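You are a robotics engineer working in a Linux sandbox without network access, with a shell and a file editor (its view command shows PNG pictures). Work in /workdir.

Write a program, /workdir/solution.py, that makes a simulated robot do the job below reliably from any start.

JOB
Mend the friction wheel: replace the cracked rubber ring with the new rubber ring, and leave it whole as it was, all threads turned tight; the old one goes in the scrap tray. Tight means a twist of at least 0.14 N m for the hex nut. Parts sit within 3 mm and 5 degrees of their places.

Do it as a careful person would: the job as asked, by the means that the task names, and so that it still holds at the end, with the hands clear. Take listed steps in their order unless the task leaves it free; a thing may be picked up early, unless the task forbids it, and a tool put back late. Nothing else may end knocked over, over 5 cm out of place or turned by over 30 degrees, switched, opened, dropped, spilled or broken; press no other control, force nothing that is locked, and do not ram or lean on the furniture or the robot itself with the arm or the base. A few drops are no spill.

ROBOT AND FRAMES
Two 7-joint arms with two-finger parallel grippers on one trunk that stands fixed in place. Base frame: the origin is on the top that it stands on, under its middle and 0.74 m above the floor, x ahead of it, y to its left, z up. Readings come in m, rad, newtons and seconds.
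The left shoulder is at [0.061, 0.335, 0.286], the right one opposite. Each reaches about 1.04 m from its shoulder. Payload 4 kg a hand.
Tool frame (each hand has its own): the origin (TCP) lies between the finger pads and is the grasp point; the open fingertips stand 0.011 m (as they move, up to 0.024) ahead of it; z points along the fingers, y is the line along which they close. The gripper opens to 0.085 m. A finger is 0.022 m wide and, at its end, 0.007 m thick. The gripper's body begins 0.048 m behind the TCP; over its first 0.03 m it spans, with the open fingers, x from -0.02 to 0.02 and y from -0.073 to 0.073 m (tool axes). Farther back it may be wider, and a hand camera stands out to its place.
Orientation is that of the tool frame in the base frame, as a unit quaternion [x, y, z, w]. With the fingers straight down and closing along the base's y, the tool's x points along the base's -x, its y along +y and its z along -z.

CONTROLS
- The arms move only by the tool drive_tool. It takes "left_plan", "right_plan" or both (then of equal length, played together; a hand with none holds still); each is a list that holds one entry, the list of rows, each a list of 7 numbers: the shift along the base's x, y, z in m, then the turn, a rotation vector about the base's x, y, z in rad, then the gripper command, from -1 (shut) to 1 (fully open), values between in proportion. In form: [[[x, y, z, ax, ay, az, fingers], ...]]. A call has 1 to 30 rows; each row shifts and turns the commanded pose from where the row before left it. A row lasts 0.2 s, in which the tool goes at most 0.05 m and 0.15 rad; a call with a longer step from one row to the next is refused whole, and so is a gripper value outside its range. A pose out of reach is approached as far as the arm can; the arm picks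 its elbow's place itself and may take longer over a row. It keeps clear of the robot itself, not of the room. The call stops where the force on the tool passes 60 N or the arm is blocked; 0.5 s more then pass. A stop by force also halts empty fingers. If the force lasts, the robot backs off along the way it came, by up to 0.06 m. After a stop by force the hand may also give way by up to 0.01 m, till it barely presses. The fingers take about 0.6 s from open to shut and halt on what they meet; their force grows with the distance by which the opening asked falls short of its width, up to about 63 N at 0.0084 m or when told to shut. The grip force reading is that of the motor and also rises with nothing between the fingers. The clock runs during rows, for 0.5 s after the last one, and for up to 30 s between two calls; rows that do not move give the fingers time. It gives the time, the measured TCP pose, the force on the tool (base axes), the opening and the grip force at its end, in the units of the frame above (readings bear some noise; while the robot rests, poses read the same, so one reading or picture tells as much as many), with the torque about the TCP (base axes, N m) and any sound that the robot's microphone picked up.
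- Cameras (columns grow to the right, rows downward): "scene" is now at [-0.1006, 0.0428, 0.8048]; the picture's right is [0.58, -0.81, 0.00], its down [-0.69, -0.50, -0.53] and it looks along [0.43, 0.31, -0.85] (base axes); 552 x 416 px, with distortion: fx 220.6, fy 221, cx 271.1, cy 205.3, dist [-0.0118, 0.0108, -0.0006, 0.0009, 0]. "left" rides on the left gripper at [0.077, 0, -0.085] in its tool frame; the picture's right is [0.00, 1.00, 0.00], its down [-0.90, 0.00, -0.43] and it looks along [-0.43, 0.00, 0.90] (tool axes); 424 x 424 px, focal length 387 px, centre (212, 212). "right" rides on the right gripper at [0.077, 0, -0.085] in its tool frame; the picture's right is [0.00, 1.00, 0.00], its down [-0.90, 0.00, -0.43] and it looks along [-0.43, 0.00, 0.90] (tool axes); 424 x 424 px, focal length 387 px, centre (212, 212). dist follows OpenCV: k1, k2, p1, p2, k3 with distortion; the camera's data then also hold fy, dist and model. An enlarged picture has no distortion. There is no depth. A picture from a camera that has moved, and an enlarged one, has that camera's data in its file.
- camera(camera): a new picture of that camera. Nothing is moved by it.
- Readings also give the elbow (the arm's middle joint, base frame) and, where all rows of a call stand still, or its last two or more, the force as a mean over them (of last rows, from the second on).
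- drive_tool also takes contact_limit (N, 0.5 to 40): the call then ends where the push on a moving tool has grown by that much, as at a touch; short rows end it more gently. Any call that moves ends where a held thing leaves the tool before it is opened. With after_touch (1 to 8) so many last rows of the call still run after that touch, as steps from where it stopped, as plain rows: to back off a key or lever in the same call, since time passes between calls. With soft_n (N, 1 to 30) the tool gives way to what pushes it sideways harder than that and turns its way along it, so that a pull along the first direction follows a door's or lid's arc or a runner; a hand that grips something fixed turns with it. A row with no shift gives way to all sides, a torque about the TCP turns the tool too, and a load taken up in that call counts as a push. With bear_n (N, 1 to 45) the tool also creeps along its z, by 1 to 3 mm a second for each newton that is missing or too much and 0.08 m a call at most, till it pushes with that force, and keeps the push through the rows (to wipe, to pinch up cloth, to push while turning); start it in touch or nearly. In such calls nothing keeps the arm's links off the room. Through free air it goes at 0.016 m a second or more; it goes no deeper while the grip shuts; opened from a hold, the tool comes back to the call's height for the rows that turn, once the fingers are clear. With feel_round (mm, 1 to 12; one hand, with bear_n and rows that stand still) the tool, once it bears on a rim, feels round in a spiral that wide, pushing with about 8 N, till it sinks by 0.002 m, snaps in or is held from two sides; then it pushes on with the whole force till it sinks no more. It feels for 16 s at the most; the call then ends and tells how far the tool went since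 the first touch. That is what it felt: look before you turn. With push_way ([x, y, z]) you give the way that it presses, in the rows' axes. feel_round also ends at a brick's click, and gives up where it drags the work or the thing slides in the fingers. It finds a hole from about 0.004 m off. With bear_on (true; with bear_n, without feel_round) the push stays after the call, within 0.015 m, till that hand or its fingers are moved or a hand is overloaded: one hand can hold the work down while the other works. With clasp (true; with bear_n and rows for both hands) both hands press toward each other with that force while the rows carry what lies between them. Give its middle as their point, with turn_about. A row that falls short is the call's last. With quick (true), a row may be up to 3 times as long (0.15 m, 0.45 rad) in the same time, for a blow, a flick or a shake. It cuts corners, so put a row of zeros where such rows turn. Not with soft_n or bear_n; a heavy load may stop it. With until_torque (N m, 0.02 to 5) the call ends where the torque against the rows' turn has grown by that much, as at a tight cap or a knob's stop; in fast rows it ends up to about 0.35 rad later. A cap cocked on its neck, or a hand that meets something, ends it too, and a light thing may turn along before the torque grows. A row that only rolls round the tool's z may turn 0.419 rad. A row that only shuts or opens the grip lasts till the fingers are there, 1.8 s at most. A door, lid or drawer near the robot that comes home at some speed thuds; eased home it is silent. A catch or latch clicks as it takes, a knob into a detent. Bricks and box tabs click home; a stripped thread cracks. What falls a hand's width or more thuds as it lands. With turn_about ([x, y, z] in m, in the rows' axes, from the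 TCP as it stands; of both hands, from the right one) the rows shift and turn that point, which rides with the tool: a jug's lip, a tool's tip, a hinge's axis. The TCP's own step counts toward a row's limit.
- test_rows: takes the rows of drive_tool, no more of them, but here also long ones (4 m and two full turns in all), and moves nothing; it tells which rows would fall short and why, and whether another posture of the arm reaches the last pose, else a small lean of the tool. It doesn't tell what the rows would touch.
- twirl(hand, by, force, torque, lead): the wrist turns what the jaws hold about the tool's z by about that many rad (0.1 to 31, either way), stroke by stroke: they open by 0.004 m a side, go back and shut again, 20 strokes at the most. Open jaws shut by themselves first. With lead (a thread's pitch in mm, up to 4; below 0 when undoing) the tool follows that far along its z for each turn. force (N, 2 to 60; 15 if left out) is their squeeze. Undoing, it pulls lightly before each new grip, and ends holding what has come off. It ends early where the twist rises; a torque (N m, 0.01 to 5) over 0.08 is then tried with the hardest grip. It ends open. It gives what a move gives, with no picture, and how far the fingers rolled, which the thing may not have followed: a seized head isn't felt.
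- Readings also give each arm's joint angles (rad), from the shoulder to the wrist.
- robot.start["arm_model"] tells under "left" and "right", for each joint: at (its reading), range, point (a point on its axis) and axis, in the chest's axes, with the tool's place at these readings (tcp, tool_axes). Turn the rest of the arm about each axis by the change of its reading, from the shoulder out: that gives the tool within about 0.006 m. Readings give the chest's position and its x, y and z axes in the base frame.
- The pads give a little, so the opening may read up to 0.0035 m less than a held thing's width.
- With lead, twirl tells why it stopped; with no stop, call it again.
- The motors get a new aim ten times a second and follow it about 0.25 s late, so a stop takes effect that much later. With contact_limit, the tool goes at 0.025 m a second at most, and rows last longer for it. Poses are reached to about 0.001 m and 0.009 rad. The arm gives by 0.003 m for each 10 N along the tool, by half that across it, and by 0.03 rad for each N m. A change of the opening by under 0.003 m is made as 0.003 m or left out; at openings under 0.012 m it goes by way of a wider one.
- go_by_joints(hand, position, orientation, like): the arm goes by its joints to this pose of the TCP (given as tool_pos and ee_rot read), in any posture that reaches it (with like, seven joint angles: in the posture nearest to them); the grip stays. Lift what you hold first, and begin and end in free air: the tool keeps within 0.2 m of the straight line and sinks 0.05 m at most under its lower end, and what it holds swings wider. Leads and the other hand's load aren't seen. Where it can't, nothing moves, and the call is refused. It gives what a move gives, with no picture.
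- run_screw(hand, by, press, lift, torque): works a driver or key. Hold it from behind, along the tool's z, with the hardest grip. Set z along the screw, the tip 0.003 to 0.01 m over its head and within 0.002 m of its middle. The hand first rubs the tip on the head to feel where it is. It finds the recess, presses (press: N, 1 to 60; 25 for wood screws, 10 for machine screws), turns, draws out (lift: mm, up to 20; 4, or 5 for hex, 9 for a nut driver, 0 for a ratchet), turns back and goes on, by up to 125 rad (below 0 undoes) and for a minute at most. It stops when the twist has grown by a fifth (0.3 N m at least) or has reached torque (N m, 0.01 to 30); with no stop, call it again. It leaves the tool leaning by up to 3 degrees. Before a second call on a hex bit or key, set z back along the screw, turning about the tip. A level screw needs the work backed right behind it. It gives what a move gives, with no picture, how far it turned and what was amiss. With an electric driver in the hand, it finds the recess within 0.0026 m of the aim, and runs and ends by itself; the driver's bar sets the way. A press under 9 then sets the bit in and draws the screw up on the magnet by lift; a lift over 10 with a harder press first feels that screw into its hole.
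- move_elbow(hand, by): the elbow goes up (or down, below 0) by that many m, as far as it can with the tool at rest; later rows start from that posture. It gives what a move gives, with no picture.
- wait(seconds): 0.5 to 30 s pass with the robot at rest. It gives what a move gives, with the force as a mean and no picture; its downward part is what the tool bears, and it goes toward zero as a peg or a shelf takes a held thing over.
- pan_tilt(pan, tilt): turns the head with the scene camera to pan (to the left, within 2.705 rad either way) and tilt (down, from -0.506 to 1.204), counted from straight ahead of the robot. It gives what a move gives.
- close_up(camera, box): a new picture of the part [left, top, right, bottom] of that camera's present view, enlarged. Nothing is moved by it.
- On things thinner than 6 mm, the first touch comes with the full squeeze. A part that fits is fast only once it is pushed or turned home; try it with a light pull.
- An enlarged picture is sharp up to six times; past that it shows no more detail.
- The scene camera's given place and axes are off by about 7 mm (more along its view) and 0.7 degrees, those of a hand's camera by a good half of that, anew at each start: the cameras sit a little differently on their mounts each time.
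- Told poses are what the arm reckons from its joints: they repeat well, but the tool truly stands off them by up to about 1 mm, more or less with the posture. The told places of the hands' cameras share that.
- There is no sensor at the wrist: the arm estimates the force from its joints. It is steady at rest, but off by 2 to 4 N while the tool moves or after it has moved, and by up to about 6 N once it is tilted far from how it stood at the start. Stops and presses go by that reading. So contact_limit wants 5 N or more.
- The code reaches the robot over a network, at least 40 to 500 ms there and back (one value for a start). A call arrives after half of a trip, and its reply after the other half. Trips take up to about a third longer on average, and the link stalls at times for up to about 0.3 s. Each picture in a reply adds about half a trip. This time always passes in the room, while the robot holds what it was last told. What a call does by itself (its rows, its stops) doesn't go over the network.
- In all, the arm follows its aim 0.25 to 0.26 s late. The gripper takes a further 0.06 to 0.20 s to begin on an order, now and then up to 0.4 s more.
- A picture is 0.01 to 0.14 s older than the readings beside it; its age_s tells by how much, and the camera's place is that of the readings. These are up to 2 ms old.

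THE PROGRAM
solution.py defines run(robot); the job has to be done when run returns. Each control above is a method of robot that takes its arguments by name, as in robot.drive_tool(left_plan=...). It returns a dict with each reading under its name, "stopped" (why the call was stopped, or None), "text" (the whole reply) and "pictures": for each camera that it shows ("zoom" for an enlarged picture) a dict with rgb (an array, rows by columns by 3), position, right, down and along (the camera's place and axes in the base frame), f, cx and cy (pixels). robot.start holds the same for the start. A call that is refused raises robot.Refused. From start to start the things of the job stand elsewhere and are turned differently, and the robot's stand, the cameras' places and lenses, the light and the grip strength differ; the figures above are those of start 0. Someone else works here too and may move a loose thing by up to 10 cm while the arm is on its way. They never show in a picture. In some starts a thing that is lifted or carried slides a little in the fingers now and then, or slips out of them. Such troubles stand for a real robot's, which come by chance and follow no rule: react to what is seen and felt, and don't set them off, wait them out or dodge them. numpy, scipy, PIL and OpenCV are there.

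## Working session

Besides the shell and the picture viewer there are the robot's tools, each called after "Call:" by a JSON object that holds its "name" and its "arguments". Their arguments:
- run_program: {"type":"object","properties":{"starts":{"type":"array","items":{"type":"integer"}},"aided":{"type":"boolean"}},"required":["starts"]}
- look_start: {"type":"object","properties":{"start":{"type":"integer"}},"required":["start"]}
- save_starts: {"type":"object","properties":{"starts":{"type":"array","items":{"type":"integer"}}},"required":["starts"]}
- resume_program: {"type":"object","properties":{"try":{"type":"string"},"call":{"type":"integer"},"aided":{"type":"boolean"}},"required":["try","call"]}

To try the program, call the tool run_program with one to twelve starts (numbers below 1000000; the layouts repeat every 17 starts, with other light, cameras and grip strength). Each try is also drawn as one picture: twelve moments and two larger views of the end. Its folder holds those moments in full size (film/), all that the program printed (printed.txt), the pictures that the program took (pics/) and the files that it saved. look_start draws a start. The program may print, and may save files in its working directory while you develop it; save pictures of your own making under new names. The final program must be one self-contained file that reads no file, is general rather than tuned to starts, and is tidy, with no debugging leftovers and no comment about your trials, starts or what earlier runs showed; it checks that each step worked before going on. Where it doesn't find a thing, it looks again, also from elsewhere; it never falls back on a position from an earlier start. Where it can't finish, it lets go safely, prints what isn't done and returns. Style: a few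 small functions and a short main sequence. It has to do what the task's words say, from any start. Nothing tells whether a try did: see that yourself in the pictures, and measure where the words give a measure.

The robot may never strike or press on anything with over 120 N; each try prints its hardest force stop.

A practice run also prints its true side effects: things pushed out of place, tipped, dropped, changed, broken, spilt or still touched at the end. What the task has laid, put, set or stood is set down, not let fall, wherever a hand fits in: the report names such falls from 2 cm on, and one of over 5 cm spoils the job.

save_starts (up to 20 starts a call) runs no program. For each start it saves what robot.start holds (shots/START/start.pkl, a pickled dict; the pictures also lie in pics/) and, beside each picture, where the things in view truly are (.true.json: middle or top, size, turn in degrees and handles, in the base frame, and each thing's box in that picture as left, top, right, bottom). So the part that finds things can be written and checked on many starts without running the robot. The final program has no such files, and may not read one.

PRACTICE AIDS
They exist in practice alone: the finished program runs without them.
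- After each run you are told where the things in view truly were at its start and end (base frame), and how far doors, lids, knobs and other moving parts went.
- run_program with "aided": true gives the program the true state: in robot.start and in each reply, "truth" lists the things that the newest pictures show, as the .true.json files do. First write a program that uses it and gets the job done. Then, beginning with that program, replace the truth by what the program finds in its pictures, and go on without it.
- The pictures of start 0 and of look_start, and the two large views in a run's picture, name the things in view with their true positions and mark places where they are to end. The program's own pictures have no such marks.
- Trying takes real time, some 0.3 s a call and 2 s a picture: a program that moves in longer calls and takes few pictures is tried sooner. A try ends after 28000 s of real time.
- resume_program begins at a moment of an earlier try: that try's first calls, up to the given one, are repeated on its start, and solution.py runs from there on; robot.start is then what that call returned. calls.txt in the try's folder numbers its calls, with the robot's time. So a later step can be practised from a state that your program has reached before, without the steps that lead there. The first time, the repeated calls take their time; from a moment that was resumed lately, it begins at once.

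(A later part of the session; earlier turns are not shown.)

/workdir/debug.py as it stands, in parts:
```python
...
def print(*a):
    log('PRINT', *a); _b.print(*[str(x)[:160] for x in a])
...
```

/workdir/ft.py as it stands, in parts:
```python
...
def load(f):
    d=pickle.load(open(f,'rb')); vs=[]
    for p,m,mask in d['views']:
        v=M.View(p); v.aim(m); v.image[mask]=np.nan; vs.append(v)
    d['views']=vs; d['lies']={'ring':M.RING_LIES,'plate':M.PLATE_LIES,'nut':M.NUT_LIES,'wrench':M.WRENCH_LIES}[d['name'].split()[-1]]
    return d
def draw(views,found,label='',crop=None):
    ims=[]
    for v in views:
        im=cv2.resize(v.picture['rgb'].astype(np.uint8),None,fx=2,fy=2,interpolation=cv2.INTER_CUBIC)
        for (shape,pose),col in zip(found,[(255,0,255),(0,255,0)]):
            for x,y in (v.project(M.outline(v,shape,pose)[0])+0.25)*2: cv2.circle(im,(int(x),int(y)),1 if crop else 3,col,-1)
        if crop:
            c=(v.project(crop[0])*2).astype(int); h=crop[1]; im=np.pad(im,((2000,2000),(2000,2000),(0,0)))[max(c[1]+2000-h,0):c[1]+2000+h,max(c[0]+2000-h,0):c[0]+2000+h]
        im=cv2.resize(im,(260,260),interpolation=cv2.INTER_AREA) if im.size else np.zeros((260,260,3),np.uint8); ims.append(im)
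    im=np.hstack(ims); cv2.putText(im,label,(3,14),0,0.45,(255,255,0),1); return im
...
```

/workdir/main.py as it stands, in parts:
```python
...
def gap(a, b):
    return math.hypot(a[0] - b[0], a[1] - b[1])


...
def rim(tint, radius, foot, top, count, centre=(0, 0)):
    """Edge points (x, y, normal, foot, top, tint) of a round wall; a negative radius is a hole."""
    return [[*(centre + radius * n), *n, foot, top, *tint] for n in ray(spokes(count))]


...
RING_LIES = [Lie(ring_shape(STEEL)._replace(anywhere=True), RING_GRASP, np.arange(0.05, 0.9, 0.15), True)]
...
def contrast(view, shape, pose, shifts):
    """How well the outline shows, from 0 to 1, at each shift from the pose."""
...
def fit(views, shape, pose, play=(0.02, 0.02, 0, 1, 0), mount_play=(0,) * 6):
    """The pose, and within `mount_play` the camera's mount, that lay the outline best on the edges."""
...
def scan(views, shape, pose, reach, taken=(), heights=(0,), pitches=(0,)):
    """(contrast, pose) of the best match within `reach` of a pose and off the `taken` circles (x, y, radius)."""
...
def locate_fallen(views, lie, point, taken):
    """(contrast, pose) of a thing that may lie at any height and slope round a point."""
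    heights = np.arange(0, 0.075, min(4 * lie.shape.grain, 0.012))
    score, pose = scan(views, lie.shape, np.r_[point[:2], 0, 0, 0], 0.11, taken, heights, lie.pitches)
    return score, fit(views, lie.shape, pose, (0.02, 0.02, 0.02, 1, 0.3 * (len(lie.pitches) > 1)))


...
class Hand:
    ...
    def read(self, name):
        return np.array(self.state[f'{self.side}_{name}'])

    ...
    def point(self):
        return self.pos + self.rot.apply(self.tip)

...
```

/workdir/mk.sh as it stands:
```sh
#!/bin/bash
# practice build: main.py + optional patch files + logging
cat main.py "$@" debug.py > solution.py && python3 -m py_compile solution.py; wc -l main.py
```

```bash
cd /workdir && python3 - <<'E'
s=open('main.py').read()
a='''    score, pose = scan(views, lie.shape, np.r_[point[:2], 0, 0, 0], 0.11, taken, heights, lie.pitches)
    return score, fit(views, lie.shape, pose, (0.02, 0.02, 0.02, 1, 0.3 * (len(lie.pitches) > 1)))
'''
b='''    pose = scan(views, lie.shape, np.r_[point[:2], 0, 0, 0], 0.11, taken, heights, lie.pitches)[1]
    pose = fit(views, lie.shape, pose, (0.02, 0.02, 0.02, 1, 0.3 * (len(lie.pitches) > 1)))
    return (pose[2] > -0.006) * np.mean([contrast(view, lie.shape, pose, np.zeros((1, 3))) for view in views]), pose
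'''
assert a in s
open('main.py','w').write(s.replace(a,b))
E
./mk.sh
```

```text
1063 main.py
```

Call:
{"name": "run_program", "arguments": {"starts": [21,22,24,25,26,27,28,31,32,33,18,17], "aided": true}}

```text
start 21: the program ran to its end; ended at 1645 s after 670 calls; force stops 0; side effects: none; picture: runs/031_start21/film.png
truly, at the start (base frame, m): new rubber ring middle [0.19, -0.375, 0.007], turned -178.0 degrees; side plate middle [0.2, -0.22, 0.056], turned 90.0 degrees; cracked rubber ring middle [0.2, -0.22, 0.04], turned 90.0 degrees; scrap top [0.302, -0.017, 0.004], turned 93.0 degrees; scrap tray middle [0.302, -0.017, 0.015], turned 93.0 degrees
truly, at the end (base frame, m): new rubber ring middle [0.2, -0.219, 0.04], turned 161.0 degrees; side plate middle [0.2, -0.22, 0.055], turned 90.0 degrees; hex nut middle [0.165, -0.22, 0.055], turned 80.0 degrees; hex nut middle [0.217, -0.25, 0.055], turned 84.0 degrees; hex nut middle [0.217, -0.19, 0.055], turned 83.0 degrees; cracked rubber ring middle [0.302, -0.018, 0.011], turned -152.0 degrees; scrap top [0.302, -0.017, 0.004], turned 93.0 degrees; scrap tray middle [0.302, -0.017, 0.015], turned 93.0 degrees
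The wheel is mended.

start 22: the program ran to its end; ended at 1613 s after 646 calls; force stops 0; side effects: none; picture: runs/031_start22/film.png
truly, at the start (base frame, m): new rubber ring middle [0.291, -0.594, 0.007], turned 103.0 degrees; side plate middle [0.2, -0.32, 0.056], turned 90.0 degrees; cracked rubber ring middle [0.2, -0.32, 0.04], turned 90.0 degrees; scrap top [0.255, -0.004, 0.004], turned 101.0 degrees; scrap tray middle [0.255, -0.004, 0.015], turned 101.0 degrees
truly, at the end (base frame, m): new rubber ring middle [0.2, -0.321, 0.04], turned -125.0 degrees; side plate middle [0.339, 0.179, 0.009], turned -30.0 degrees; cracked rubber ring middle [0.254, -0.004, 0.011], turned 153.0 degrees; scrap top [0.255, -0.004, 0.004], turned 101.0 degrees; leaflet middle [-0.133, -0.432, 0.133], turned 90.0 degrees; scrap tray middle [0.255, -0.004, 0.015], turned 101.0 degrees
Trying again: the left arm stopped: stopped in row 6 (left hand): the held thing left the tool; the commanded pose is now the measured one
Trying again: the grip on the cracked ring failed
Trying again: the left arm stopped: out of reach
Trying again: the left arm stopped: out of reach
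Trying again: the left arm stopped: out of reach
Trying again: the left arm stopped: out of reach
Trying again: the left arm stopped: out of reach
Trying again: the left arm stopped: out of reach
Trying again: the left arm stopped: out of reach
The wheel is not mended: the work on the new ring keeps going wrong

start 24: the program ran to its end; ended at 2309 s after 743 calls; force stops 0; side effects: none; picture: runs/031_start24/film.png
truly, at the start (base frame, m): new rubber ring middle [0.277, -0.495, 0.007], turned -22.0 degrees; side plate middle [0.2, -0.27, 0.056], turned 90.0 degrees; cracked rubber ring middle [0.2, -0.27, 0.04], turned 90.0 degrees; scrap top [0.194, 0.059, 0.004], turned 72.0 degrees
truly, at the end (base frame, m): new rubber ring middle [0.2, -0.271, 0.04], turned 106.0 degrees; side plate middle [0.2, -0.27, 0.055], turned 90.0 degrees; hex nut middle [0.165, -0.27, 0.062], turned 60.0 degrees; hex nut middle [0.217, -0.24, 0.062], turned 120.0 degrees; cracked rubber ring middle [0.195, 0.059, 0.011], turned 96.0 degrees; scrap top [0.194, 0.059, 0.004], turned 72.0 degrees; scrap tray middle [0.194, 0.059, 0.015], turned 72.0 degrees
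Trying again: the left arm stopped: out of reach
Trying again: the left arm stopped: out of reach
Trying again: the left arm stopped: out of reach
Trying again: the left arm stopped: out of reach
Trying again: the left arm stopped: out of reach
Trying again: the left arm stopped: out of reach
Trying again: the left arm stopped: out of reach
Trying again: the left arm stopped: out of reach
Trying again: the left arm stopped: out of reach
Trying again: the left arm stopped: out of reach
The wheel is not mended: the work on the first nut keeps going wrong

start 25: the program ran to its end; ended at 1064 s after 467 calls; force stops 0; side effects: none; picture: runs/031_start25/film.png
truly, at the start (base frame, m): new rubber ring middle [0.321, -0.415, 0.007], turned 73.0 degrees; side plate middle [0.2, -0.32, 0.056], turned 90.0 degrees; cracked rubber ring middle [0.2, -0.32, 0.04], turned 90.0 degrees; scrap top [0.278, -0.138, 0.004], turned 83.0 degrees; scrap tray middle [0.278, -0.138, 0.015], turned 83.0 degrees
truly, at the end (base frame, m): new rubber ring middle [0.201, -0.319, 0.04], turned -66.0 degrees; side plate middle [0.279, 0.1, 0.009], turned 30.0 degrees; cracked rubber ring middle [0.278, -0.138, 0.011], turned 33.0 degrees; scrap top [0.278, -0.138, 0.004], turned 83.0 degrees
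Trying again: the left arm reaches no place for the new ring
Trying again: the left arm reaches no place for the new ring
Trying again: the left arm stopped: out of reach
Trying again: the left arm stopped: stopped in row 4 (left hand): the held thing left the tool; the commanded pose is now the measured one
The wheel is not mended: the work on the new ring keeps going wrong

start 26: the program ran to its end; ended at 1664 s after 638 calls; force stops 0; side effects: none; picture: runs/031_start26/film.png
truly, at the start (base frame, m): new rubber ring middle [0.297, -0.513, 0.007], turned 99.0 degrees; side plate middle [0.2, -0.32, 0.056], turned 90.0 degrees; cracked rubber ring middle [0.2, -0.32, 0.04], turned 90.0 degrees; scrap top [0.22, -0.026, 0.004], turned 79.0 degrees; scrap tray middle [0.22, -0.026, 0.015], turned 79.0 degrees
truly, at the end (base frame, m): new rubber ring middle [0.201, -0.319, 0.04], turned -137.0 degrees; side plate middle [0.2, -0.32, 0.055], turned 90.0 degrees; hex nut middle [0.165, -0.32, 0.055], turned 17.0 degrees; hex nut middle [0.218, -0.35, 0.055], turned 80.0 degrees; hex nut middle [0.218, -0.29, 0.055], turned 79.0 degrees; cracked rubber ring middle [0.22, -0.027, 0.011], turned 124.0 degrees; scrap top [0.22, -0.026, 0.004], turned 79.0 degrees; scrap tray middle [0.22, -0.026, 0.015], turned 79.0 degrees
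The wheel is mended.

start 27: the program ran to its end; ended at 178 s after 77 calls; force stops 0; side effects: none; picture: runs/031_start27/film.png
truly, at the start (base frame, m): new rubber ring middle [0.208, 0.237, 0.007], turned 96.0 degrees; side plate middle [0.15, 0.07, 0.056], turned -90.0 degrees; cracked rubber ring middle [0.15, 0.07, 0.04], turned -90.0 degrees; scrap top [0.07, -0.179, 0.004], turned -88.0 degrees; auger grease tin middle [0.579, 0.53, 0.463], turned -89.0 degrees; leaflet middle [0.449, 0.081, 0.133], turned -88.0 degrees; gearbox oil bottle middle [0.579, 0.4, 0.528], turned -107.0 degrees; socket wrench middle [0.255, -0.139, 0.057], turned -63.0 degrees; wrench stand middle [0.255, -0.139, 0.019], turned -63.0 degrees
truly, at the end (base frame, m): new rubber ring middle [0.208, 0.237, 0.007], turned 96.0 degrees; side plate middle [0.15, 0.07, 0.056], turned -90.0 degrees; hex nut middle [0.185, 0.07, 0.055], turned -24.0 degrees; hex nut middle [0.132, 0.1, 0.055], turned -20.0 degrees; hex nut middle [0.132, 0.04, 0.055], turned -21.0 degrees; cracked rubber ring middle [0.15, 0.07, 0.04], turned -90.0 degrees; scrap top [0.07, -0.179, 0.004], turned -88.0 degrees; socket wrench middle [0.255, -0.139, 0.057], turned -64.0 degrees; wrench stand middle [0.255, -0.139, 0.019], turned -63.0 degrees; scrap tray middle [0.07, -0.179, 0.015], turned -88.0 degrees; leaflet middle [0.449, 0.081, 0.133], turned -88.0 degrees; chute slick can middle [0.579, -0.45, 0.514], turned -106.0 degrees
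Trying again: the left arm stopped: out of reach
Trying again: the left arm stopped: out of reach
Trying again: the left arm stopped: out of reach
Trying again: the left arm stopped: out of reach
Trying again: the left arm stopped: out of reach
Trying again: the left arm stopped: out of reach
Trying again: the left arm stopped: out of reach
Trying again: the left arm stopped: out of reach
Trying again: the left arm stopped: out of reach
Trying again: the left arm stopped: out of reach
The wheel is not mended: the work on the wrench keeps going wrong
The arm is not drawn back: the left arm stopped: out of reach

start 28: the program ran to its end; ended at 1506 s after 578 calls; force stops 0; side effects: none; picture: runs/031_start28/film.png
truly, at the start (base frame, m): new rubber ring middle [0.213, -0.559, 0.007], turned 103.0 degrees; side plate middle [0.2, -0.32, 0.056], turned 90.0 degrees; hex nut middle [0.165, -0.32, 0.055], turned 90.0 degrees; cracked rubber ring middle [0.2, -0.32, 0.04], turned 90.0 degrees; scrap top [0.306, -0.093, 0.004], turned 88.0 degrees; scrap tray middle [0.306, -0.093, 0.015], turned 88.0 degrees
truly, at the end (base frame, m): new rubber ring middle [0.201, -0.319, 0.04], turned -119.0 degrees; side plate middle [0.2, -0.321, 0.055], turned 90.0 degrees; hex nut middle [0.165, -0.32, 0.055], turned 83.0 degrees; hex nut middle [0.217, -0.35, 0.055], turned 86.0 degrees; hex nut middle [0.217, -0.29, 0.055], turned 85.0 degrees; cracked rubber ring middle [0.304, -0.092, 0.011], turned -157.0 degrees; scrap top [0.306, -0.093, 0.004], turned 88.0 degrees; leaflet middle [-0.123, -0.415, 0.133], turned 89.0 degrees
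Trying again: the left arm stopped: out of reach
Trying again: the left arm stopped: out of reach
Trying again: the left arm stopped: out of reach
Trying again: the left arm stopped: out of reach
Trying again: the left arm stopped: out of reach
Trying again: the left arm stopped: out of reach
Trying again: the left arm stopped: out of reach
Trying again: the left arm stopped: out of reach
Trying again: the left arm stopped: out of reach
Trying again: the left arm stopped: out of reach
The wheel is not mended: the work on the third nut keeps going wrong

start 31: the program ran to its end; ended at 1552 s after 546 calls; force stops 0; side effects: none; picture: runs/031_start31/film.png
truly, at the start (base frame, m): new rubber ring middle [0.275, -0.407, 0.007], turned 164.0 degrees; side plate middle [0.2, -0.22, 0.056], turned 90.0 degrees; cracked rubber ring middle [0.2, -0.22, 0.04], turned 90.0 degrees; scrap top [0.286, 0.085, 0.004], turned 106.0 degrees; scrap tray middle [0.286, 0.085, 0.015], turned 106.0 degrees
truly, at the end (base frame, m): new rubber ring middle [0.201, -0.22, 0.04], turned 76.0 degrees; side plate middle [0.2, -0.221, 0.055], turned 90.0 degrees; hex nut middle [0.165, -0.22, 0.055], turned 83.0 degrees; hex nut middle [0.218, -0.25, 0.055], turned 85.0 degrees; hex nut middle [0.218, -0.19, 0.055], turned 84.0 degrees; cracked rubber ring middle [0.286, 0.084, 0.011], turned 40.0 degrees; scrap top [0.286, 0.085, 0.004], turned 106.0 degrees; scrap tray middle [0.286, 0.085, 0.015], turned 106.0 degrees
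The wheel is mended.

start 32: the program ran to its end; ended at 1269 s after 479 calls; force stops 0; side effects: none; picture: runs/031_start32/film.png
truly, at the start (base frame, m): new rubber ring middle [0.316, -0.381, 0.007], turned -159.0 degrees; side plate middle [0.2, -0.27, 0.056], turned 90.0 degrees; cracked rubber ring middle [0.2, -0.27, 0.04], turned 90.0 degrees; scrap top [0.17, 0.054, 0.004], turned 93.0 degrees
truly, at the end (base frame, m): new rubber ring middle [0.2, -0.271, 0.04], turned 108.0 degrees; side plate middle [0.201, -0.27, 0.055], turned 90.0 degrees; hex nut middle [0.165, -0.27, 0.062], turned 60.0 degrees; hex nut middle [0.218, -0.3, 0.055], turned 83.0 degrees; hex nut middle [0.218, -0.24, 0.062], turned 60.0 degrees; cracked rubber ring middle [0.172, 0.054, 0.011], turned 48.0 degrees; scrap top [0.17, 0.054, 0.004], turned 93.0 degrees; scrap tray middle [0.17, 0.054, 0.015], turned 93.0 degrees
Trying again: the left arm stopped: out of reach
Trying again: the left arm stopped: out of reach
Trying again: the left arm stopped: out of reach
Trying again: the left arm stopped: out of reach
Trying again: the left arm stopped: out of reach
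Trying again: the left arm stopped: out of reach
Trying again: the left arm stopped: out of reach
Trying again: the left arm stopped: out of reach
Trying again: the left arm stopped: out of reach
Trying again: the left arm stopped: out of reach
The wheel is not mended: the work on the first nut keeps going wrong

start 33: the program ran to its end; ended at 1453 s after 540 calls; force stops 0; side effects: none; picture: runs/031_start33/film.png
truly, at the start (base frame, m): new rubber ring middle [0.217, -0.371, 0.007], turned -150.0 degrees; side plate middle [0.2, -0.22, 0.056], turned 90.0 degrees; cracked rubber ring middle [0.2, -0.22, 0.04], turned 90.0 degrees; scrap top [0.31, 0.041, 0.004], turned 84.0 degrees; scrap tray middle [0.31, 0.041, 0.015], turned 84.0 degrees
truly, at the end (base frame, m): new rubber ring middle [0.201, -0.221, 0.04], turned -161.0 degrees; side plate middle [0.2, -0.22, 0.055], turned 90.0 degrees; hex nut middle [0.165, -0.22, 0.055], turned 79.0 degrees; hex nut middle [0.217, -0.25, 0.055], turned 84.0 degrees; hex nut middle [0.217, -0.19, 0.055], turned 82.0 degrees; cracked rubber ring middle [0.309, 0.041, 0.011], turned -141.0 degrees; scrap top [0.31, 0.041, 0.004], turned 84.0 degrees; scrap tray middle [0.31, 0.041, 0.015], turned 84.0 degrees; socket wrench middle [0.132, 0.011, 0.057], turned 100.0 degrees; wrench stand middle [0.133, 0.011, 0.019], turned 101.0 degrees
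The wheel is mended.

start 18: the program ran to its end; ended at 1362 s after 532 calls; force stops 0; side effects: none; picture: runs/031_start18/film.png
truly, at the start (base frame, m): new rubber ring middle [0.243, -0.515, 0.007], turned 154.0 degrees; side plate middle [0.2, -0.27, 0.056], turned 90.0 degrees; cracked rubber ring middle [0.2, -0.27, 0.04], turned 90.0 degrees; scrap top [0.255, -0.07, 0.004], turned 65.0 degrees; scrap tray middle [0.255, -0.07, 0.015], turned 65.0 degrees
truly, at the end (base frame, m): new rubber ring middle [0.2, -0.269, 0.04], turned -81.0 degrees; side plate middle [0.2, -0.269, 0.055], turned 90.0 degrees; hex nut middle [0.165, -0.27, 0.062], turned 60.0 degrees; cracked rubber ring middle [0.256, -0.07, 0.011], turned 110.0 degrees; scrap top [0.255, -0.07, 0.004], turned 65.0 degrees; leaflet middle [-0.1, -0.422, 0.133], turned 92.0 degrees
Trying again: the left arm stopped: out of reach
Trying again: the left arm stopped: out of reach
Trying again: the left arm stopped: out of reach
Trying again: the left arm stopped: out of reach
Trying again: the left arm stopped: out of reach
Trying again: the left arm stopped: out of reach
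Trying again: the left arm stopped: out of reach
Trying again: the left arm stopped: out of reach
Trying again: the left arm stopped: out of reach
Trying again: the left arm stopped: out of reach
The wheel is not mended: the work on the first nut keeps going wrong

start 17: the program ran to its end; ended at 1870 s after 697 calls; force stops 0; side effects: none; picture: runs/031_start17/film.png
truly, at the start (base frame, m): new rubber ring middle [0.259, 0.083, 0.007], turned 17.0 degrees; side plate middle [0.2, 0.28, 0.056], turned 90.0 degrees; cracked rubber ring middle [0.2, 0.28, 0.04], turned 90.0 degrees; scrap tray middle [0.24, 0.617, 0.015], turned 74.0 degrees
truly, at the end (base frame, m): new rubber ring middle [0.2, 0.28, 0.04], turned 52.0 degrees; side plate middle [0.201, 0.28, 0.055], turned 90.0 degrees; cracked rubber ring middle [0.239, 0.621, 0.011], turned -125.0 degrees; scrap top [0.24, 0.617, 0.004], turned 74.0 degrees; scrap tray middle [0.24, 0.617, 0.015], turned 74.0 degrees; wrench stand middle [0.073, 0.467, 0.019], turned 85.0 degrees
Trying again: the left arm stopped: stopped in row 13 (left hand): the held thing left the tool; the commanded pose is now the measured one
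The wheel is mended.
```

```bash
cd /workdir; for r in 27 18 28; do echo == $r; grep -n -m1 -B7 -A8 "PRINT" runs/031_start$r/log.txt | cut -c1-175; done
```

```text
== 27
75-   #62 drive l t=149 tip [ 0.2544 -0.1387  0.0912] y-63 l25 w0.0156 g59 F [ 1  2 -3] q [ 1.1  0.9 -0.3 -0.2]  
76-   #63 drive l t=154 tip [ 0.2544 -0.139   0.0085] y-64 l25 w0.0156 g59 F [ 1  1 -2] q [ 1.1  1.  -0.3 -0.2] contact_limit=7 stopped in row 21 (left hand): the force on the
77-   #64 drive l t=156 tip [ 0.2543 -0.1389  0.011 ] y-64 l25 w0.0156 g60 F [ 0  0 -4] q [ 1.1  1.  -0.3 -0.2]  
78-   #65 drive l t=158 tip [ 0.2546 -0.1392  0.0084] y-64 l25 w0.0156 g59 F [ 1  1 -3] q [ 1.1  1.  -0.3 -0.2] contact_limit=7 stopped in row 5 (left hand): the force on the 
79-   #66 drive l t=159 tip [ 0.2545 -0.1389  0.0113] y-64 l25 w0.0156 g60 F [ 1  1 -4] q [ 1.1  1.  -0.3 -0.2]  
80-<< put  left  -> 0.0024
81-   #67 drive l t=161 tip [ 0.2555 -0.1431  0.1114] y-64 l25 w0.0405 g0 F [ 1  1 -2] q [ 1.1  1.  -0.3 -0.2]  
82:PRINT Trying again: the left arm stopped: out of reach
83->> recover  wrench t=161
84-   #68 drive l t=163 tip [ 0.2557 -0.1427  0.1112] y-64 l25 w0.0483 g0 F [ 1  1 -2] q [ 1.1  1.  -0.3 -0.2]  
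85-PRINT Trying again: the left arm stopped: out of reach
86->> recover  wrench t=163
87-   #69 drive l t=164 tip [ 0.2567 -0.1427  0.1111] y-64 l25 w0.0564 g0 F [ 1  1 -2] q [ 1.1  1.  -0.3 -0.2]  
88-PRINT Trying again: the left arm stopped: out of reach
89->> recover  wrench t=164
90-   #70 drive l t=166 tip [ 0.2561 -0.1427  0.1109] y-64 l25 w0.0645 g0 F [ 1  2 -2] q [ 1.1  1.  -0.3 -0.2]  
== 18
670-   #515 drive l t=1314 tip [ 0.2175 -0.3006  0.0511] y-60 l12 w0.0128 g19 F [ 0 -2  2] q [ 1.3  1.3  0.3 -0.2] quick=True 
671-   #516 drive l t=1316 tip [ 0.2175 -0.3009  0.0509] y-90 l12 w0.0131 g19 F [1 0 4] q [1.4 1.3 0.3 0.3]  
672-   #517 drive l t=1317 tip [ 0.2173 -0.3007  0.0495] y-90 l12 w0.0245 g0 F [0 0 1] q [1.4 1.3 0.3 0.3]  
673-   #518 drive l t=1319 tip [ 0.2169 -0.3     0.0506] y-60 l12 w0.0148 g26 F [-1  2  3] q [ 1.3  1.3  0.3 -0.2] quick=True 
674-   #519 drive l t=1320 tip [ 0.2182 -0.3005  0.0495] y-60 l12 w0.0236 g0 F [0 0 1] q [ 1.3  1.3  0.3 -0.2]  
675-   #520 drive l t=1323 tip [ 0.2174 -0.301   0.0513] y-90 l12 w0.0148 g55 F [0 2 4] q [ 1.3  1.3 -0.1  0.2] quick=True 
676-   #521 drive l t=1325 tip [ 0.2166 -0.3085  0.0914] y-90 l12 w0.0245 g0 F [-1 -1  0] q [ 1.3  1.4 -0.1  0.2]  
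677:PRINT Trying again: the left arm stopped: out of reach
678->> recover  first nut t=1325
679-   #522 drive l t=1326 tip [ 0.2169 -0.3084  0.0978] y-90 l11 w0.0324 g0 F [-1  0 -1] q [ 1.3  1.4 -0.1  0.2]  
680-PRINT Trying again: the left arm stopped: out of reach
681->> recover  first nut t=1326
682-   #523 drive l t=1332 tip [ 0.2157 -0.3087  0.1084] y-90 l11 w0.0403 g0 F [-1 -1 -1] q [1.4 1.4 0.  0.2]  
683-PRINT Trying again: the left arm stopped: out of reach
684->> recover  first nut t=1332
685-   #524 drive l t=1338 tip [ 0.2151 -0.3091  0.1205] y-90 l10 w0.0484 g0 F [-1  0 -1] q [1.4 1.3 0.1 0.2]  
== 28
706-   #562 drive l t=1472 tip [ 0.1642 -0.3201  0.0505] y0 l12 w0.0140 g30 F [-1  0  0] q [ 1.5  1.1  0.7 -1. ] quick=True 
707-   #563 drive l t=1473 tip [ 0.1641 -0.3204  0.0507] y-0 l12 w0.0236 g0 F [ 0 -4 -1] q [ 1.5  1.1  0.7 -1. ]  
708-   #564 drive l t=1476 tip [ 0.164  -0.32    0.0504] y-29 l12 w0.0148 g58 F [-4  2  2] q [ 1.4  1.2  0.2 -0.8] quick=True 
709-   #565 drive l t=1479 tip [ 0.1737 -0.3259  0.1023] y-30 l12 w0.0244 g0 F [-2 -2  0] q [ 1.3  1.2  0.2 -0.8]  
710-   #566 camera left ('hex nut', [0.165, -0.32, 0.055], 83.0, 0)
711-<< tighten third nut left [ 0.1643 -0.3203  0.0575] y30 l12 -> None
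712-   #567 drive l t=1481 tip [ 0.1792 -0.3285  0.1363] y-30 l11 w0.0244 g0 F [-2 -2 -2] q [ 1.3  1.3  0.2 -0.8]  
713:PRINT Trying again: the left arm stopped: out of reach
714->> recover  third nut t=1481
715-   #568 drive l t=1482 tip [ 0.1796 -0.3276  0.1389] y-30 l11 w0.0324 g0 F [-3 -2  0] q [ 1.3  1.3  0.2 -0.8]  
716-PRINT Trying again: the left arm stopped: out of reach
717->> recover  third nut t=1482
718-   #569 drive l t=1484 tip [ 0.1801 -0.3269  0.1417] y-30 l11 w0.0404 g0 F [-1 -2  0] q [ 1.3  1.3  0.2 -0.8]  
719-PRINT Trying again: the left arm stopped: out of reach
720->> recover  third nut t=1484
721-   #570 drive l t=1486 tip [ 0.18   -0.3267  0.1445] y-30 l11 w0.0484 g0 F [-1 -2  0] q [ 1.3  1.3  0.2 -0.8]  
```

```bash
cd /workdir && for r in 21 22 24 25 26 27 28 31 32 33 18 17; do echo == $r; grep "FALLEN" runs/031_start$r/log.txt | cut -c1-150 | head -12; done
```

```text
== 21
FALLEN 1 new ring lie0 0.81 [ 0.1994 -0.2209  0.0345] [ 1. -0.] 9s [([0.201, -0.22, 0.04], 162.0, 0)]
FALLEN 2 new ring lie0 0.80 [ 0.1983 -0.2197  0.0329] [-72.   4.] 10s [([0.2, -0.219, 0.04], 161.0, 0)]
== 22
FALLEN 1 cracked ring lie0 0.62 [ 0.2015 -0.3214  0.0328] [-79.  -1.] 10s [([0.201, -0.32, 0.04], 91.0, 0)]
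FALLEN 2 cracked ring lie0 0.67 [ 0.2123 -0.3201  0.0646] [-5. 53.] 9s [([0.201, -0.32, 0.04], 91.0, 0)]
FALLEN 3 cracked ring lie0 0.64 [ 0.2015 -0.3212  0.0323] [-80.  -1.] 10s [([0.201, -0.32, 0.04], 91.0, 0)]
FALLEN 4 cracked ring lie0 0.55 [ 0.2198 -0.3206  0.0579] [8. 7.] 9s [([0.201, -0.32, 0.04], 91.0, 0)]
FALLEN 5 cracked ring lie0 0.48 [ 0.2006 -0.3213  0.0319] [ 4. -0.] 10s [([0.201, -0.32, 0.04], 91.0, 0)]
FALLEN 6 cracked ring lie0 0.46 [ 0.2012 -0.3202  0.036 ] [172.   4.] 10s [([0.201, -0.32, 0.04], 91.0, 0)]
FALLEN 7 cracked ring lie0 0.68 [ 0.2027 -0.3216  0.0334] [148.   0.] 10s [([0.201, -0.32, 0.04], 91.0, 0)]
FALLEN 8 new ring lie0 0.62 [ 0.2005 -0.3204  0.0325] [0. 1.] 10s [([0.201, -0.319, 0.041], -126.0, 1)]
FALLEN 9 new ring lie0 0.69 [ 0.2005 -0.3187  0.044 ] [-23.  16.] 10s [([0.201, -0.319, 0.041], -126.0, 1)]
FALLEN 10 new ring lie0 0.64 [ 0.2007 -0.3213  0.0323] [-71.   1.] 9s [([0.201, -0.32, 0.04], -131.0, 0)]
FALLEN 11 new ring lie0 0.64 [ 0.2065 -0.3208  0.0603] [ 0. 42.] 9s [([0.201, -0.32, 0.04], -131.0, 0)]
FALLEN 12 new ring lie0 0.49 [ 0.2028 -0.322   0.0545] [ 9. 24.] 9s [([0.201, -0.32, 0.04], -131.0, 0)]
== 24
FALLEN 1 first nut lie0 0.61 [ 0.2603 -0.1789 -0.002 ] [-30.   0.] 12s [([0.165, -0.27, 0.055], 142.0, 0), ([0.26, -0.179, 0.005], 30.0, 0), ([0.217, 
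FALLEN 2 first nut lie1 0.49 [ 0.2592 -0.1797  0.0087] [36.  0.] 25s [([0.165, -0.27, 0.055], 142.0, 0), ([0.26, -0.179, 0.005], 30.0, 0), ([0.217, -0
FALLEN 3 first nut lie0 0.30 [ 0.2837 -0.2011  0.0711] [-31.   0.] 8s [([0.26, -0.179, 0.005], 30.0, 0), ([0.217, -0.24, 0.055], 138.0, 0)]
FALLEN 4 first nut lie1 0.36 [ 0.2651 -0.1812  0.0115] [-97.   0.] 18s [([0.26, -0.179, 0.005], 30.0, 0), ([0.217, -0.24, 0.055], 138.0, 0)]
FALLEN 5 first nut lie0 0.25 [ 0.2674 -0.1744  0.0121] [-29.   0.] 11s [([0.26, -0.179, 0.005], 30.0, 0), ([0.217, -0.24, 0.055], 138.0, 0)]
FALLEN 6 first nut lie1 0.32 [ 0.2684 -0.004   0.0047] [-110.    0.] 26s [([0.26, -0.179, 0.005], 30.0, 0), ([0.217, -0.24, 0.055], 138.0, 0)]
FALLEN 7 first nut lie0 0.36 [ 0.2577 -0.1774  0.0112] [-29.   0.] 14s [([0.165, -0.27, 0.055], 142.0, 0), ([0.26, -0.179, 0.005], 30.0, 0), ([0.217, 
FALLEN 8 first nut lie1 0.41 [ 0.1007 -0.127   0.0203] [77.  0.] 28s [([0.165, -0.27, 0.055], 142.0, 0), ([0.26, -0.179, 0.005], 30.0, 0), ([0.217, -0
FALLEN 9 first nut lie0 0.46 [ 0.1972 -0.2658  0.0631] [18.  0.] 11s [([0.165, -0.27, 0.055], 142.0, 0), ([0.26, -0.179, 0.005], 30.0, 0), ([0.217, -0
FALLEN 10 first nut lie1 0.56 [ 0.1982 -0.2702  0.0647] [-34.   0.] 26s [([0.165, -0.27, 0.055], 142.0, 0), ([0.26, -0.179, 0.005], 30.0, 0), ([0.217,
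FALLEN 11 first nut lie0 0.57 [ 0.2598 -0.177  -0.0028] [-16.   0.] 11s [([0.165, -0.27, 0.055], 142.0, 0), ([0.26, -0.179, 0.005], 30.0, 0), ([0.217,
FALLEN 12 first nut lie1 0.47 [ 0.199  -0.2685  0.0662] [42.  0.] 29s [([0.165, -0.27, 0.055], 142.0, 0), ([0.26, -0.179, 0.005], 30.0, 0), ([0.217, -
== 25
FALLEN 1 new ring lie0 0.83 [ 0.201  -0.3212  0.036 ] [-76.   4.] 10s [([0.201, -0.32, 0.04], -27.0, 0)]
FALLEN 2 new ring lie0 0.83 [ 0.201  -0.3218  0.0379] [-78.   3.] 10s [([0.2, -0.32, 0.04], -38.0, 0)]
FALLEN 3 new ring lie0 0.83 [ 0.2012 -0.3215  0.0357] [-75.   3.] 10s [([0.201, -0.32, 0.04], -48.0, 0)]
FALLEN 4 new ring lie0 0.83 [ 0.2012 -0.321   0.0347] [-76.   3.] 10s [([0.201, -0.32, 0.04], -63.0, 0)]
FALLEN 5 new ring lie0 0.84 [ 0.2013 -0.3219  0.0377] [-61.   2.] 10s [([0.201, -0.32, 0.04], -75.0, 0)]
FALLEN 6 new ring lie0 0.83 [ 0.2014 -0.3221  0.0383] [ 7. -1.] 10s [([0.201, -0.321, 0.04], -71.0, 0)]
== 26
FALLEN 1 new ring lie0 0.63 [ 0.1995 -0.3194  0.0344] [-1.  1.] 9s [([0.201, -0.318, 0.041], -138.0, 1)]
FALLEN 2 new ring lie0 0.51 [ 0.2043 -0.317   0.0603] [-39.  23.] 9s [([0.201, -0.318, 0.041], -138.0, 1)]
FALLEN 3 new ring lie0 0.53 [ 0.2047 -0.3163  0.0634] [ 8. 31.] 10s [([0.201, -0.318, 0.041], -138.0, 1)]
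FALLEN 4 new ring lie0 0.56 [ 0.1994 -0.3179  0.0336] [8. 2.] 10s [([0.201, -0.318, 0.041], -138.0, 1)]
FALLEN 5 new ring lie0 0.42 [ 0.178  -0.3159  0.0242] [165.  29.] 9s [([0.201, -0.318, 0.041], -138.0, 1)]
FALLEN 6 new ring lie0 0.54 [ 0.1991 -0.3308  0.0363] [-88.  44.] 10s [([0.201, -0.318, 0.041], -138.0, 1)]
FALLEN 7 new ring lie0 0.54 [ 0.1988 -0.3206  0.0345] [12.  1.] 10s [([0.201, -0.318, 0.041], -138.0, 1)]
== 27
== 28
FALLEN 1 new ring lie0 0.84 [ 0.1996 -0.3189  0.0335] [-70.   2.] 9s [([0.201, -0.319, 0.041], -119.0, 1)]
== 31
FALLEN 1 new ring lie0 0.84 [ 0.1996 -0.2188  0.0329] [-72.   2.] 9s [([0.201, -0.219, 0.041], 76.0, 1)]
== 32
FALLEN 1 new ring lie0 0.83 [ 0.2023 -0.2691  0.033 ] [-85.  -2.] 9s [([0.201, -0.269, 0.04], 114.0, 0)]
FALLEN 2 new ring lie0 0.83 [ 0.2011 -0.2707  0.0338] [-62.  -0.] 10s [([0.2, -0.271, 0.04], 108.0, 0)]
== 33
FALLEN 1 new ring lie0 0.85 [ 0.1999 -0.2203  0.0326] [-71.   0.] 9s [([0.201, -0.221, 0.04], -161.0, 0)]
== 18
FALLEN 1 new ring lie0 0.82 [ 0.2003 -0.2706  0.0312] [-70.   3.] 10s [([0.201, -0.269, 0.041], -81.0, 1)]
== 17
FALLEN 1 wrench lie0 0.00 [ 0.3618  0.1495 -0.0274] [-21.   0.] 1s [([0.369, 0.172, 0.009], 162.0, 91)]
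FALLEN 2 wrench lie1 0.90 [0.3867 0.2197 0.0134] [-108.    4.] 60s [([0.369, 0.172, 0.009], 162.0, 91)]
FALLEN 3 wrench lie0 0.90 [ 0.343   0.223  -0.0026] [-30.   0.] 1s [([0.369, 0.172, 0.009], 162.0, 91), ([0.342, 0.223, 0.051], -30.0, 0)]
FALLEN 4 wrench lie1 0.59 [0.2987 0.1437 0.0703] [ 61. -14.] 68s [([0.369, 0.172, 0.009], 162.0, 91), ([0.342, 0.223, 0.051], -30.0, 0)]
FALLEN 5 wrench lie0 0.97 [ 0.1506  0.4277 -0.0016] [73.  0.] 1s [([0.151, 0.43, 0.051], 73.0, 0)]
FALLEN 6 wrench lie1 0.62 [0.0757 0.4548 0.0426] [-19. -32.] 73s [([0.151, 0.43, 0.051], 73.0, 0)]
FALLEN 7 new ring lie0 0.86 [0.2018 0.2792 0.0332] [-0.  0.] 9s [([0.2, 0.28, 0.04], 52.0, 0)]
```

```bash
cd /workdir && cat > fv.py <<'E'
import sys,numpy as np,cv2,ft,main as M
from PIL import Image
rows=[]
for f in sys.argv[1:]:
    r,n=f.split(':'); d=ft.load(f'runs/{r}/fallen_{n}.pkl'); found=[];lab=f
    for lie in d['lies']:
        s,p=M.locate_fallen(d['views'],lie,d['point'],d['taken']); found.append((lie.shape,p)); lab+=f' {s:.2f}'
        print(f,round(s,2),p[:3],np.degrees(p[3:]).round())
    t=min(d['truth'],key=lambda t:M.gap(t['centre'],d['point'])) if d['truth'] else None
    if t: print('   truth',t['centre'],t['yaw'],t['tilt'])
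    rows.append(ft.draw(d['views'],found,lab,(np.array(t['centre']),60) if t and 'nut' in d['name'] else None))
while len(rows)%2: rows.append(rows[0]*0)
Image.fromarray(np.vstack([np.hstack(rows[i:i+2]) for i in range(0,len(rows),2)])).save('/tmp/m.png')
E
sed -i 's/(260,260)/(330,330)/g; s/(260,260,3)/(330,330,3)/' ft.py; python3 fv.py 031_start25:2 031_start22:1 031_start22:9 031_start24:1
```

```text
031_start25:2 0.83 [ 0.201  -0.3218  0.0379] [-78.   3.]
   truth [0.2, -0.32, 0.04] -38.0 0
031_start22:1 0.62 [ 0.2015 -0.3214  0.0328] [-79.  -1.]
   truth [0.201, -0.32, 0.04] 91.0 0
031_start22:9 0.69 [ 0.2005 -0.3187  0.044 ] [-23.  16.]
   truth [0.201, -0.319, 0.041] -126.0 1
031_start24:1 0.61 [ 0.2603 -0.1789 -0.002 ] [-30.   0.]
031_start24:1 0.49 [ 0.2592 -0.1797  0.0087] [36.  0.]
   truth [0.26, -0.179, 0.005] 30.0 0
```

View /tmp/m.png

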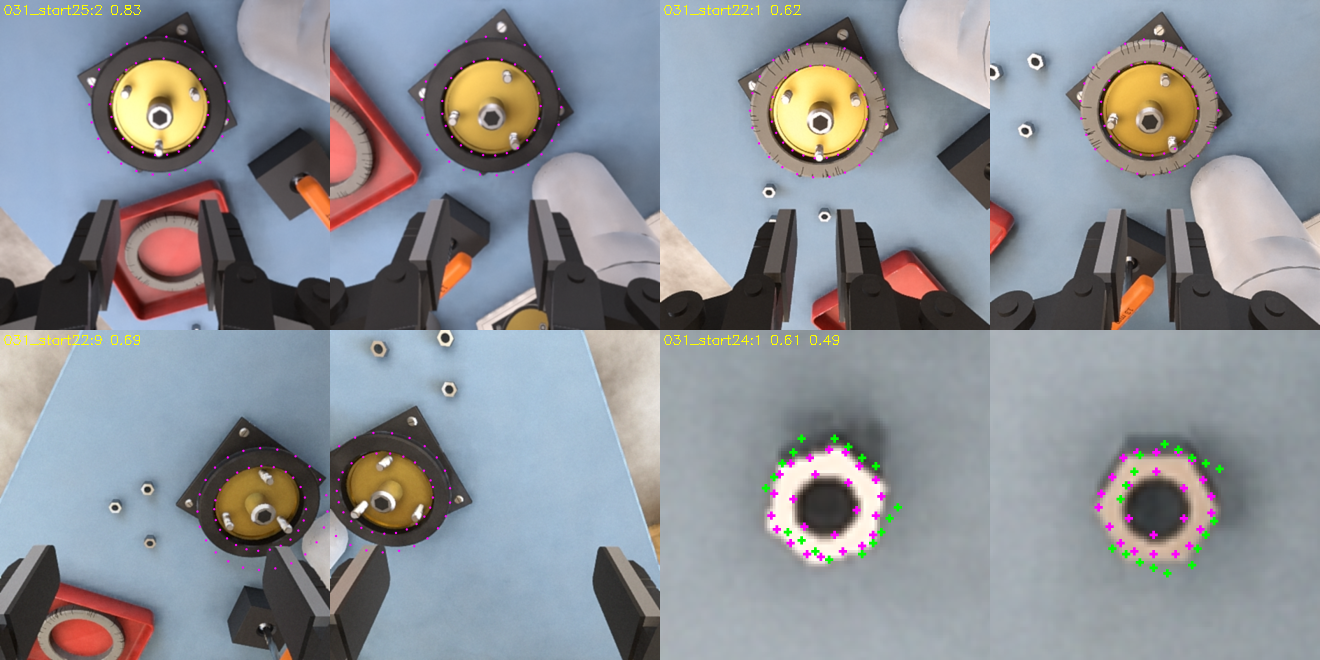

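```bash
cd /workdir && cat > fr.py <<'E'
import glob,numpy as np,ft,main as M
for f in sorted(glob.glob('runs/031_start*/fallen_*.pkl')):
    d=ft.load(f)
    if 'ring' not in d['name'] or not d['truth']: continue
    t=np.array(d['truth'][0]['centre'])-(0,0,0.007)
    if M.gap(t,d['point'])>0.02: continue
    full=M.RING_LIES[0].shape; outer=full._replace(edges=np.array(M.rim(M.STEEL,0.063,0.002,0.012,48)))
    out=[]
    for sh in (full,outer):
        for play in ((0.02,0.02,0,1,0),(0.02,0.02,0.02,1,0.3)):
            p=M.fit(d['views'],sh,np.r_[t[:2]+0.002,0.033,0,0.0],play)
            out.append(' '.join(f'{x*1000:4.1f}' for x in (p[:3]-t)[:2+(play[2]>0)])+(f' {np.degrees(p[4]):4.1f}' if play[2] else ''))
    print(f[14:-4].ljust(14),d['name'][:3],d['truth'][0]['tilt'],' | '.join(out))
E
python3 fr.py
```

```text
17/fallen_7    new 0  1.7 -0.8 |  1.8 -0.8  0.2  0.1 |  1.6 -0.6 |  1.7 -1.0 -1.2  1.8
18/fallen_1    new 1 -0.5 -1.8 |  0.1 -2.1  1.1 -1.2 | -0.4 -1.6 | -0.2 -1.1 -2.3  1.6
21/fallen_1    new 0 -1.9 -0.7 | -1.7 -0.8  1.3 -0.1 | -1.6 -1.0 | -1.6 -0.6 -1.3  0.8
21/fallen_2    new 0 -1.5 -1.0 | -1.3 -1.2  1.4  0.1 | -1.7 -0.9 | -1.7 -0.3 -2.5  1.5
22/fallen_1    cra 0  0.4 -1.4 |  0.5 -1.4 -0.3 -1.3 |  0.6 -1.6 |  0.6 -1.4 -0.9  0.8
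22/fallen_10   new 0 -0.2 -1.5 | -0.2 -1.3 -0.4  0.5 |  0.1 -1.6 |  0.5 -1.8  0.9  2.1
22/fallen_16   new 0  0.8 -0.5 |  0.9 -0.5  0.1 -0.1 |  0.9 -0.7 |  1.3 -0.8  0.6  2.3
22/fallen_3    cra 0  0.6 -1.3 |  0.6 -1.2 -0.3 -1.5 |  0.7 -1.4 |  0.6 -1.2 -1.0  0.8
22/fallen_8    new 1 -0.5 -1.4 | -0.5 -1.3 -1.5  0.8 | -0.3 -1.4 |  1.5 -0.8 -2.5  5.6
24/fallen_27   new 3 -0.7 -0.1 | -0.2 -0.9  2.4 -1.6 | -0.5  0.1 | -0.3 -0.2 -1.2  2.0
24/fallen_34   new 0  0.2  1.2 |  0.4  1.2  0.6 -0.7 |  0.4  0.8 |  0.7  0.5  0.8  1.5
25/fallen_1    new 0  0.0 -1.3 |  0.5 -1.8  4.9 -1.0 |  0.4 -1.6 |  0.4 -1.6 -0.3  0.1
25/fallen_2    new 0  0.9 -1.6 |  1.0 -2.0  4.3  0.2 |  1.0 -2.0 |  1.1 -2.2  1.0  0.1
25/fallen_3    new 0  0.5 -1.6 |  0.4 -1.8  2.8  0.1 |  0.9 -2.0 |  1.0 -2.0  0.1  0.3
25/fallen_4    new 0  0.3 -1.1 |  0.4 -1.6  3.8 -0.8 |  0.5 -1.0 |  0.7 -1.2  0.8  1.2
25/fallen_5    new 0  0.3 -1.4 |  0.4 -2.1  2.8 -0.4 |  0.6 -1.9 |  0.8 -2.4  2.3  0.6
25/fallen_6    new 0  0.2 -0.6 |  0.4 -1.0  4.1 -0.7 |  0.6 -1.1 |  0.7 -1.4  1.3  0.5
26/fallen_1    new 1 -1.5 -1.0 | -1.5 -1.4  0.5  0.7 | -1.3 -0.8 | -1.1 -0.6 -1.3  1.8
28/fallen_1    new 1 -1.3  0.1 | -1.2 -0.0  0.3  0.7 | -1.1  0.2 | -0.7 -0.1  0.2  2.2
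31/fallen_1    new 1 -1.5  0.1 | -1.3 -0.0 -0.3  0.2 | -1.3 -0.1 | -1.2 -0.1 -0.5  0.7
32/fallen_1    new 0  0.9 -0.4 |  1.2 -0.4 -0.1 -0.8 |  1.2 -0.3 |  1.3 -0.2 -0.3  2.6
32/fallen_2    new 0  1.1  0.5 |  1.6  0.1  1.9 -1.3 |  1.2  0.5 |  1.5  0.6 -0.6  3.0
33/fallen_1    new 0 -1.2  0.7 | -1.1  0.7 -0.1  0.3 | -1.0  0.0 | -0.8  0.3 -1.0  1.5
```

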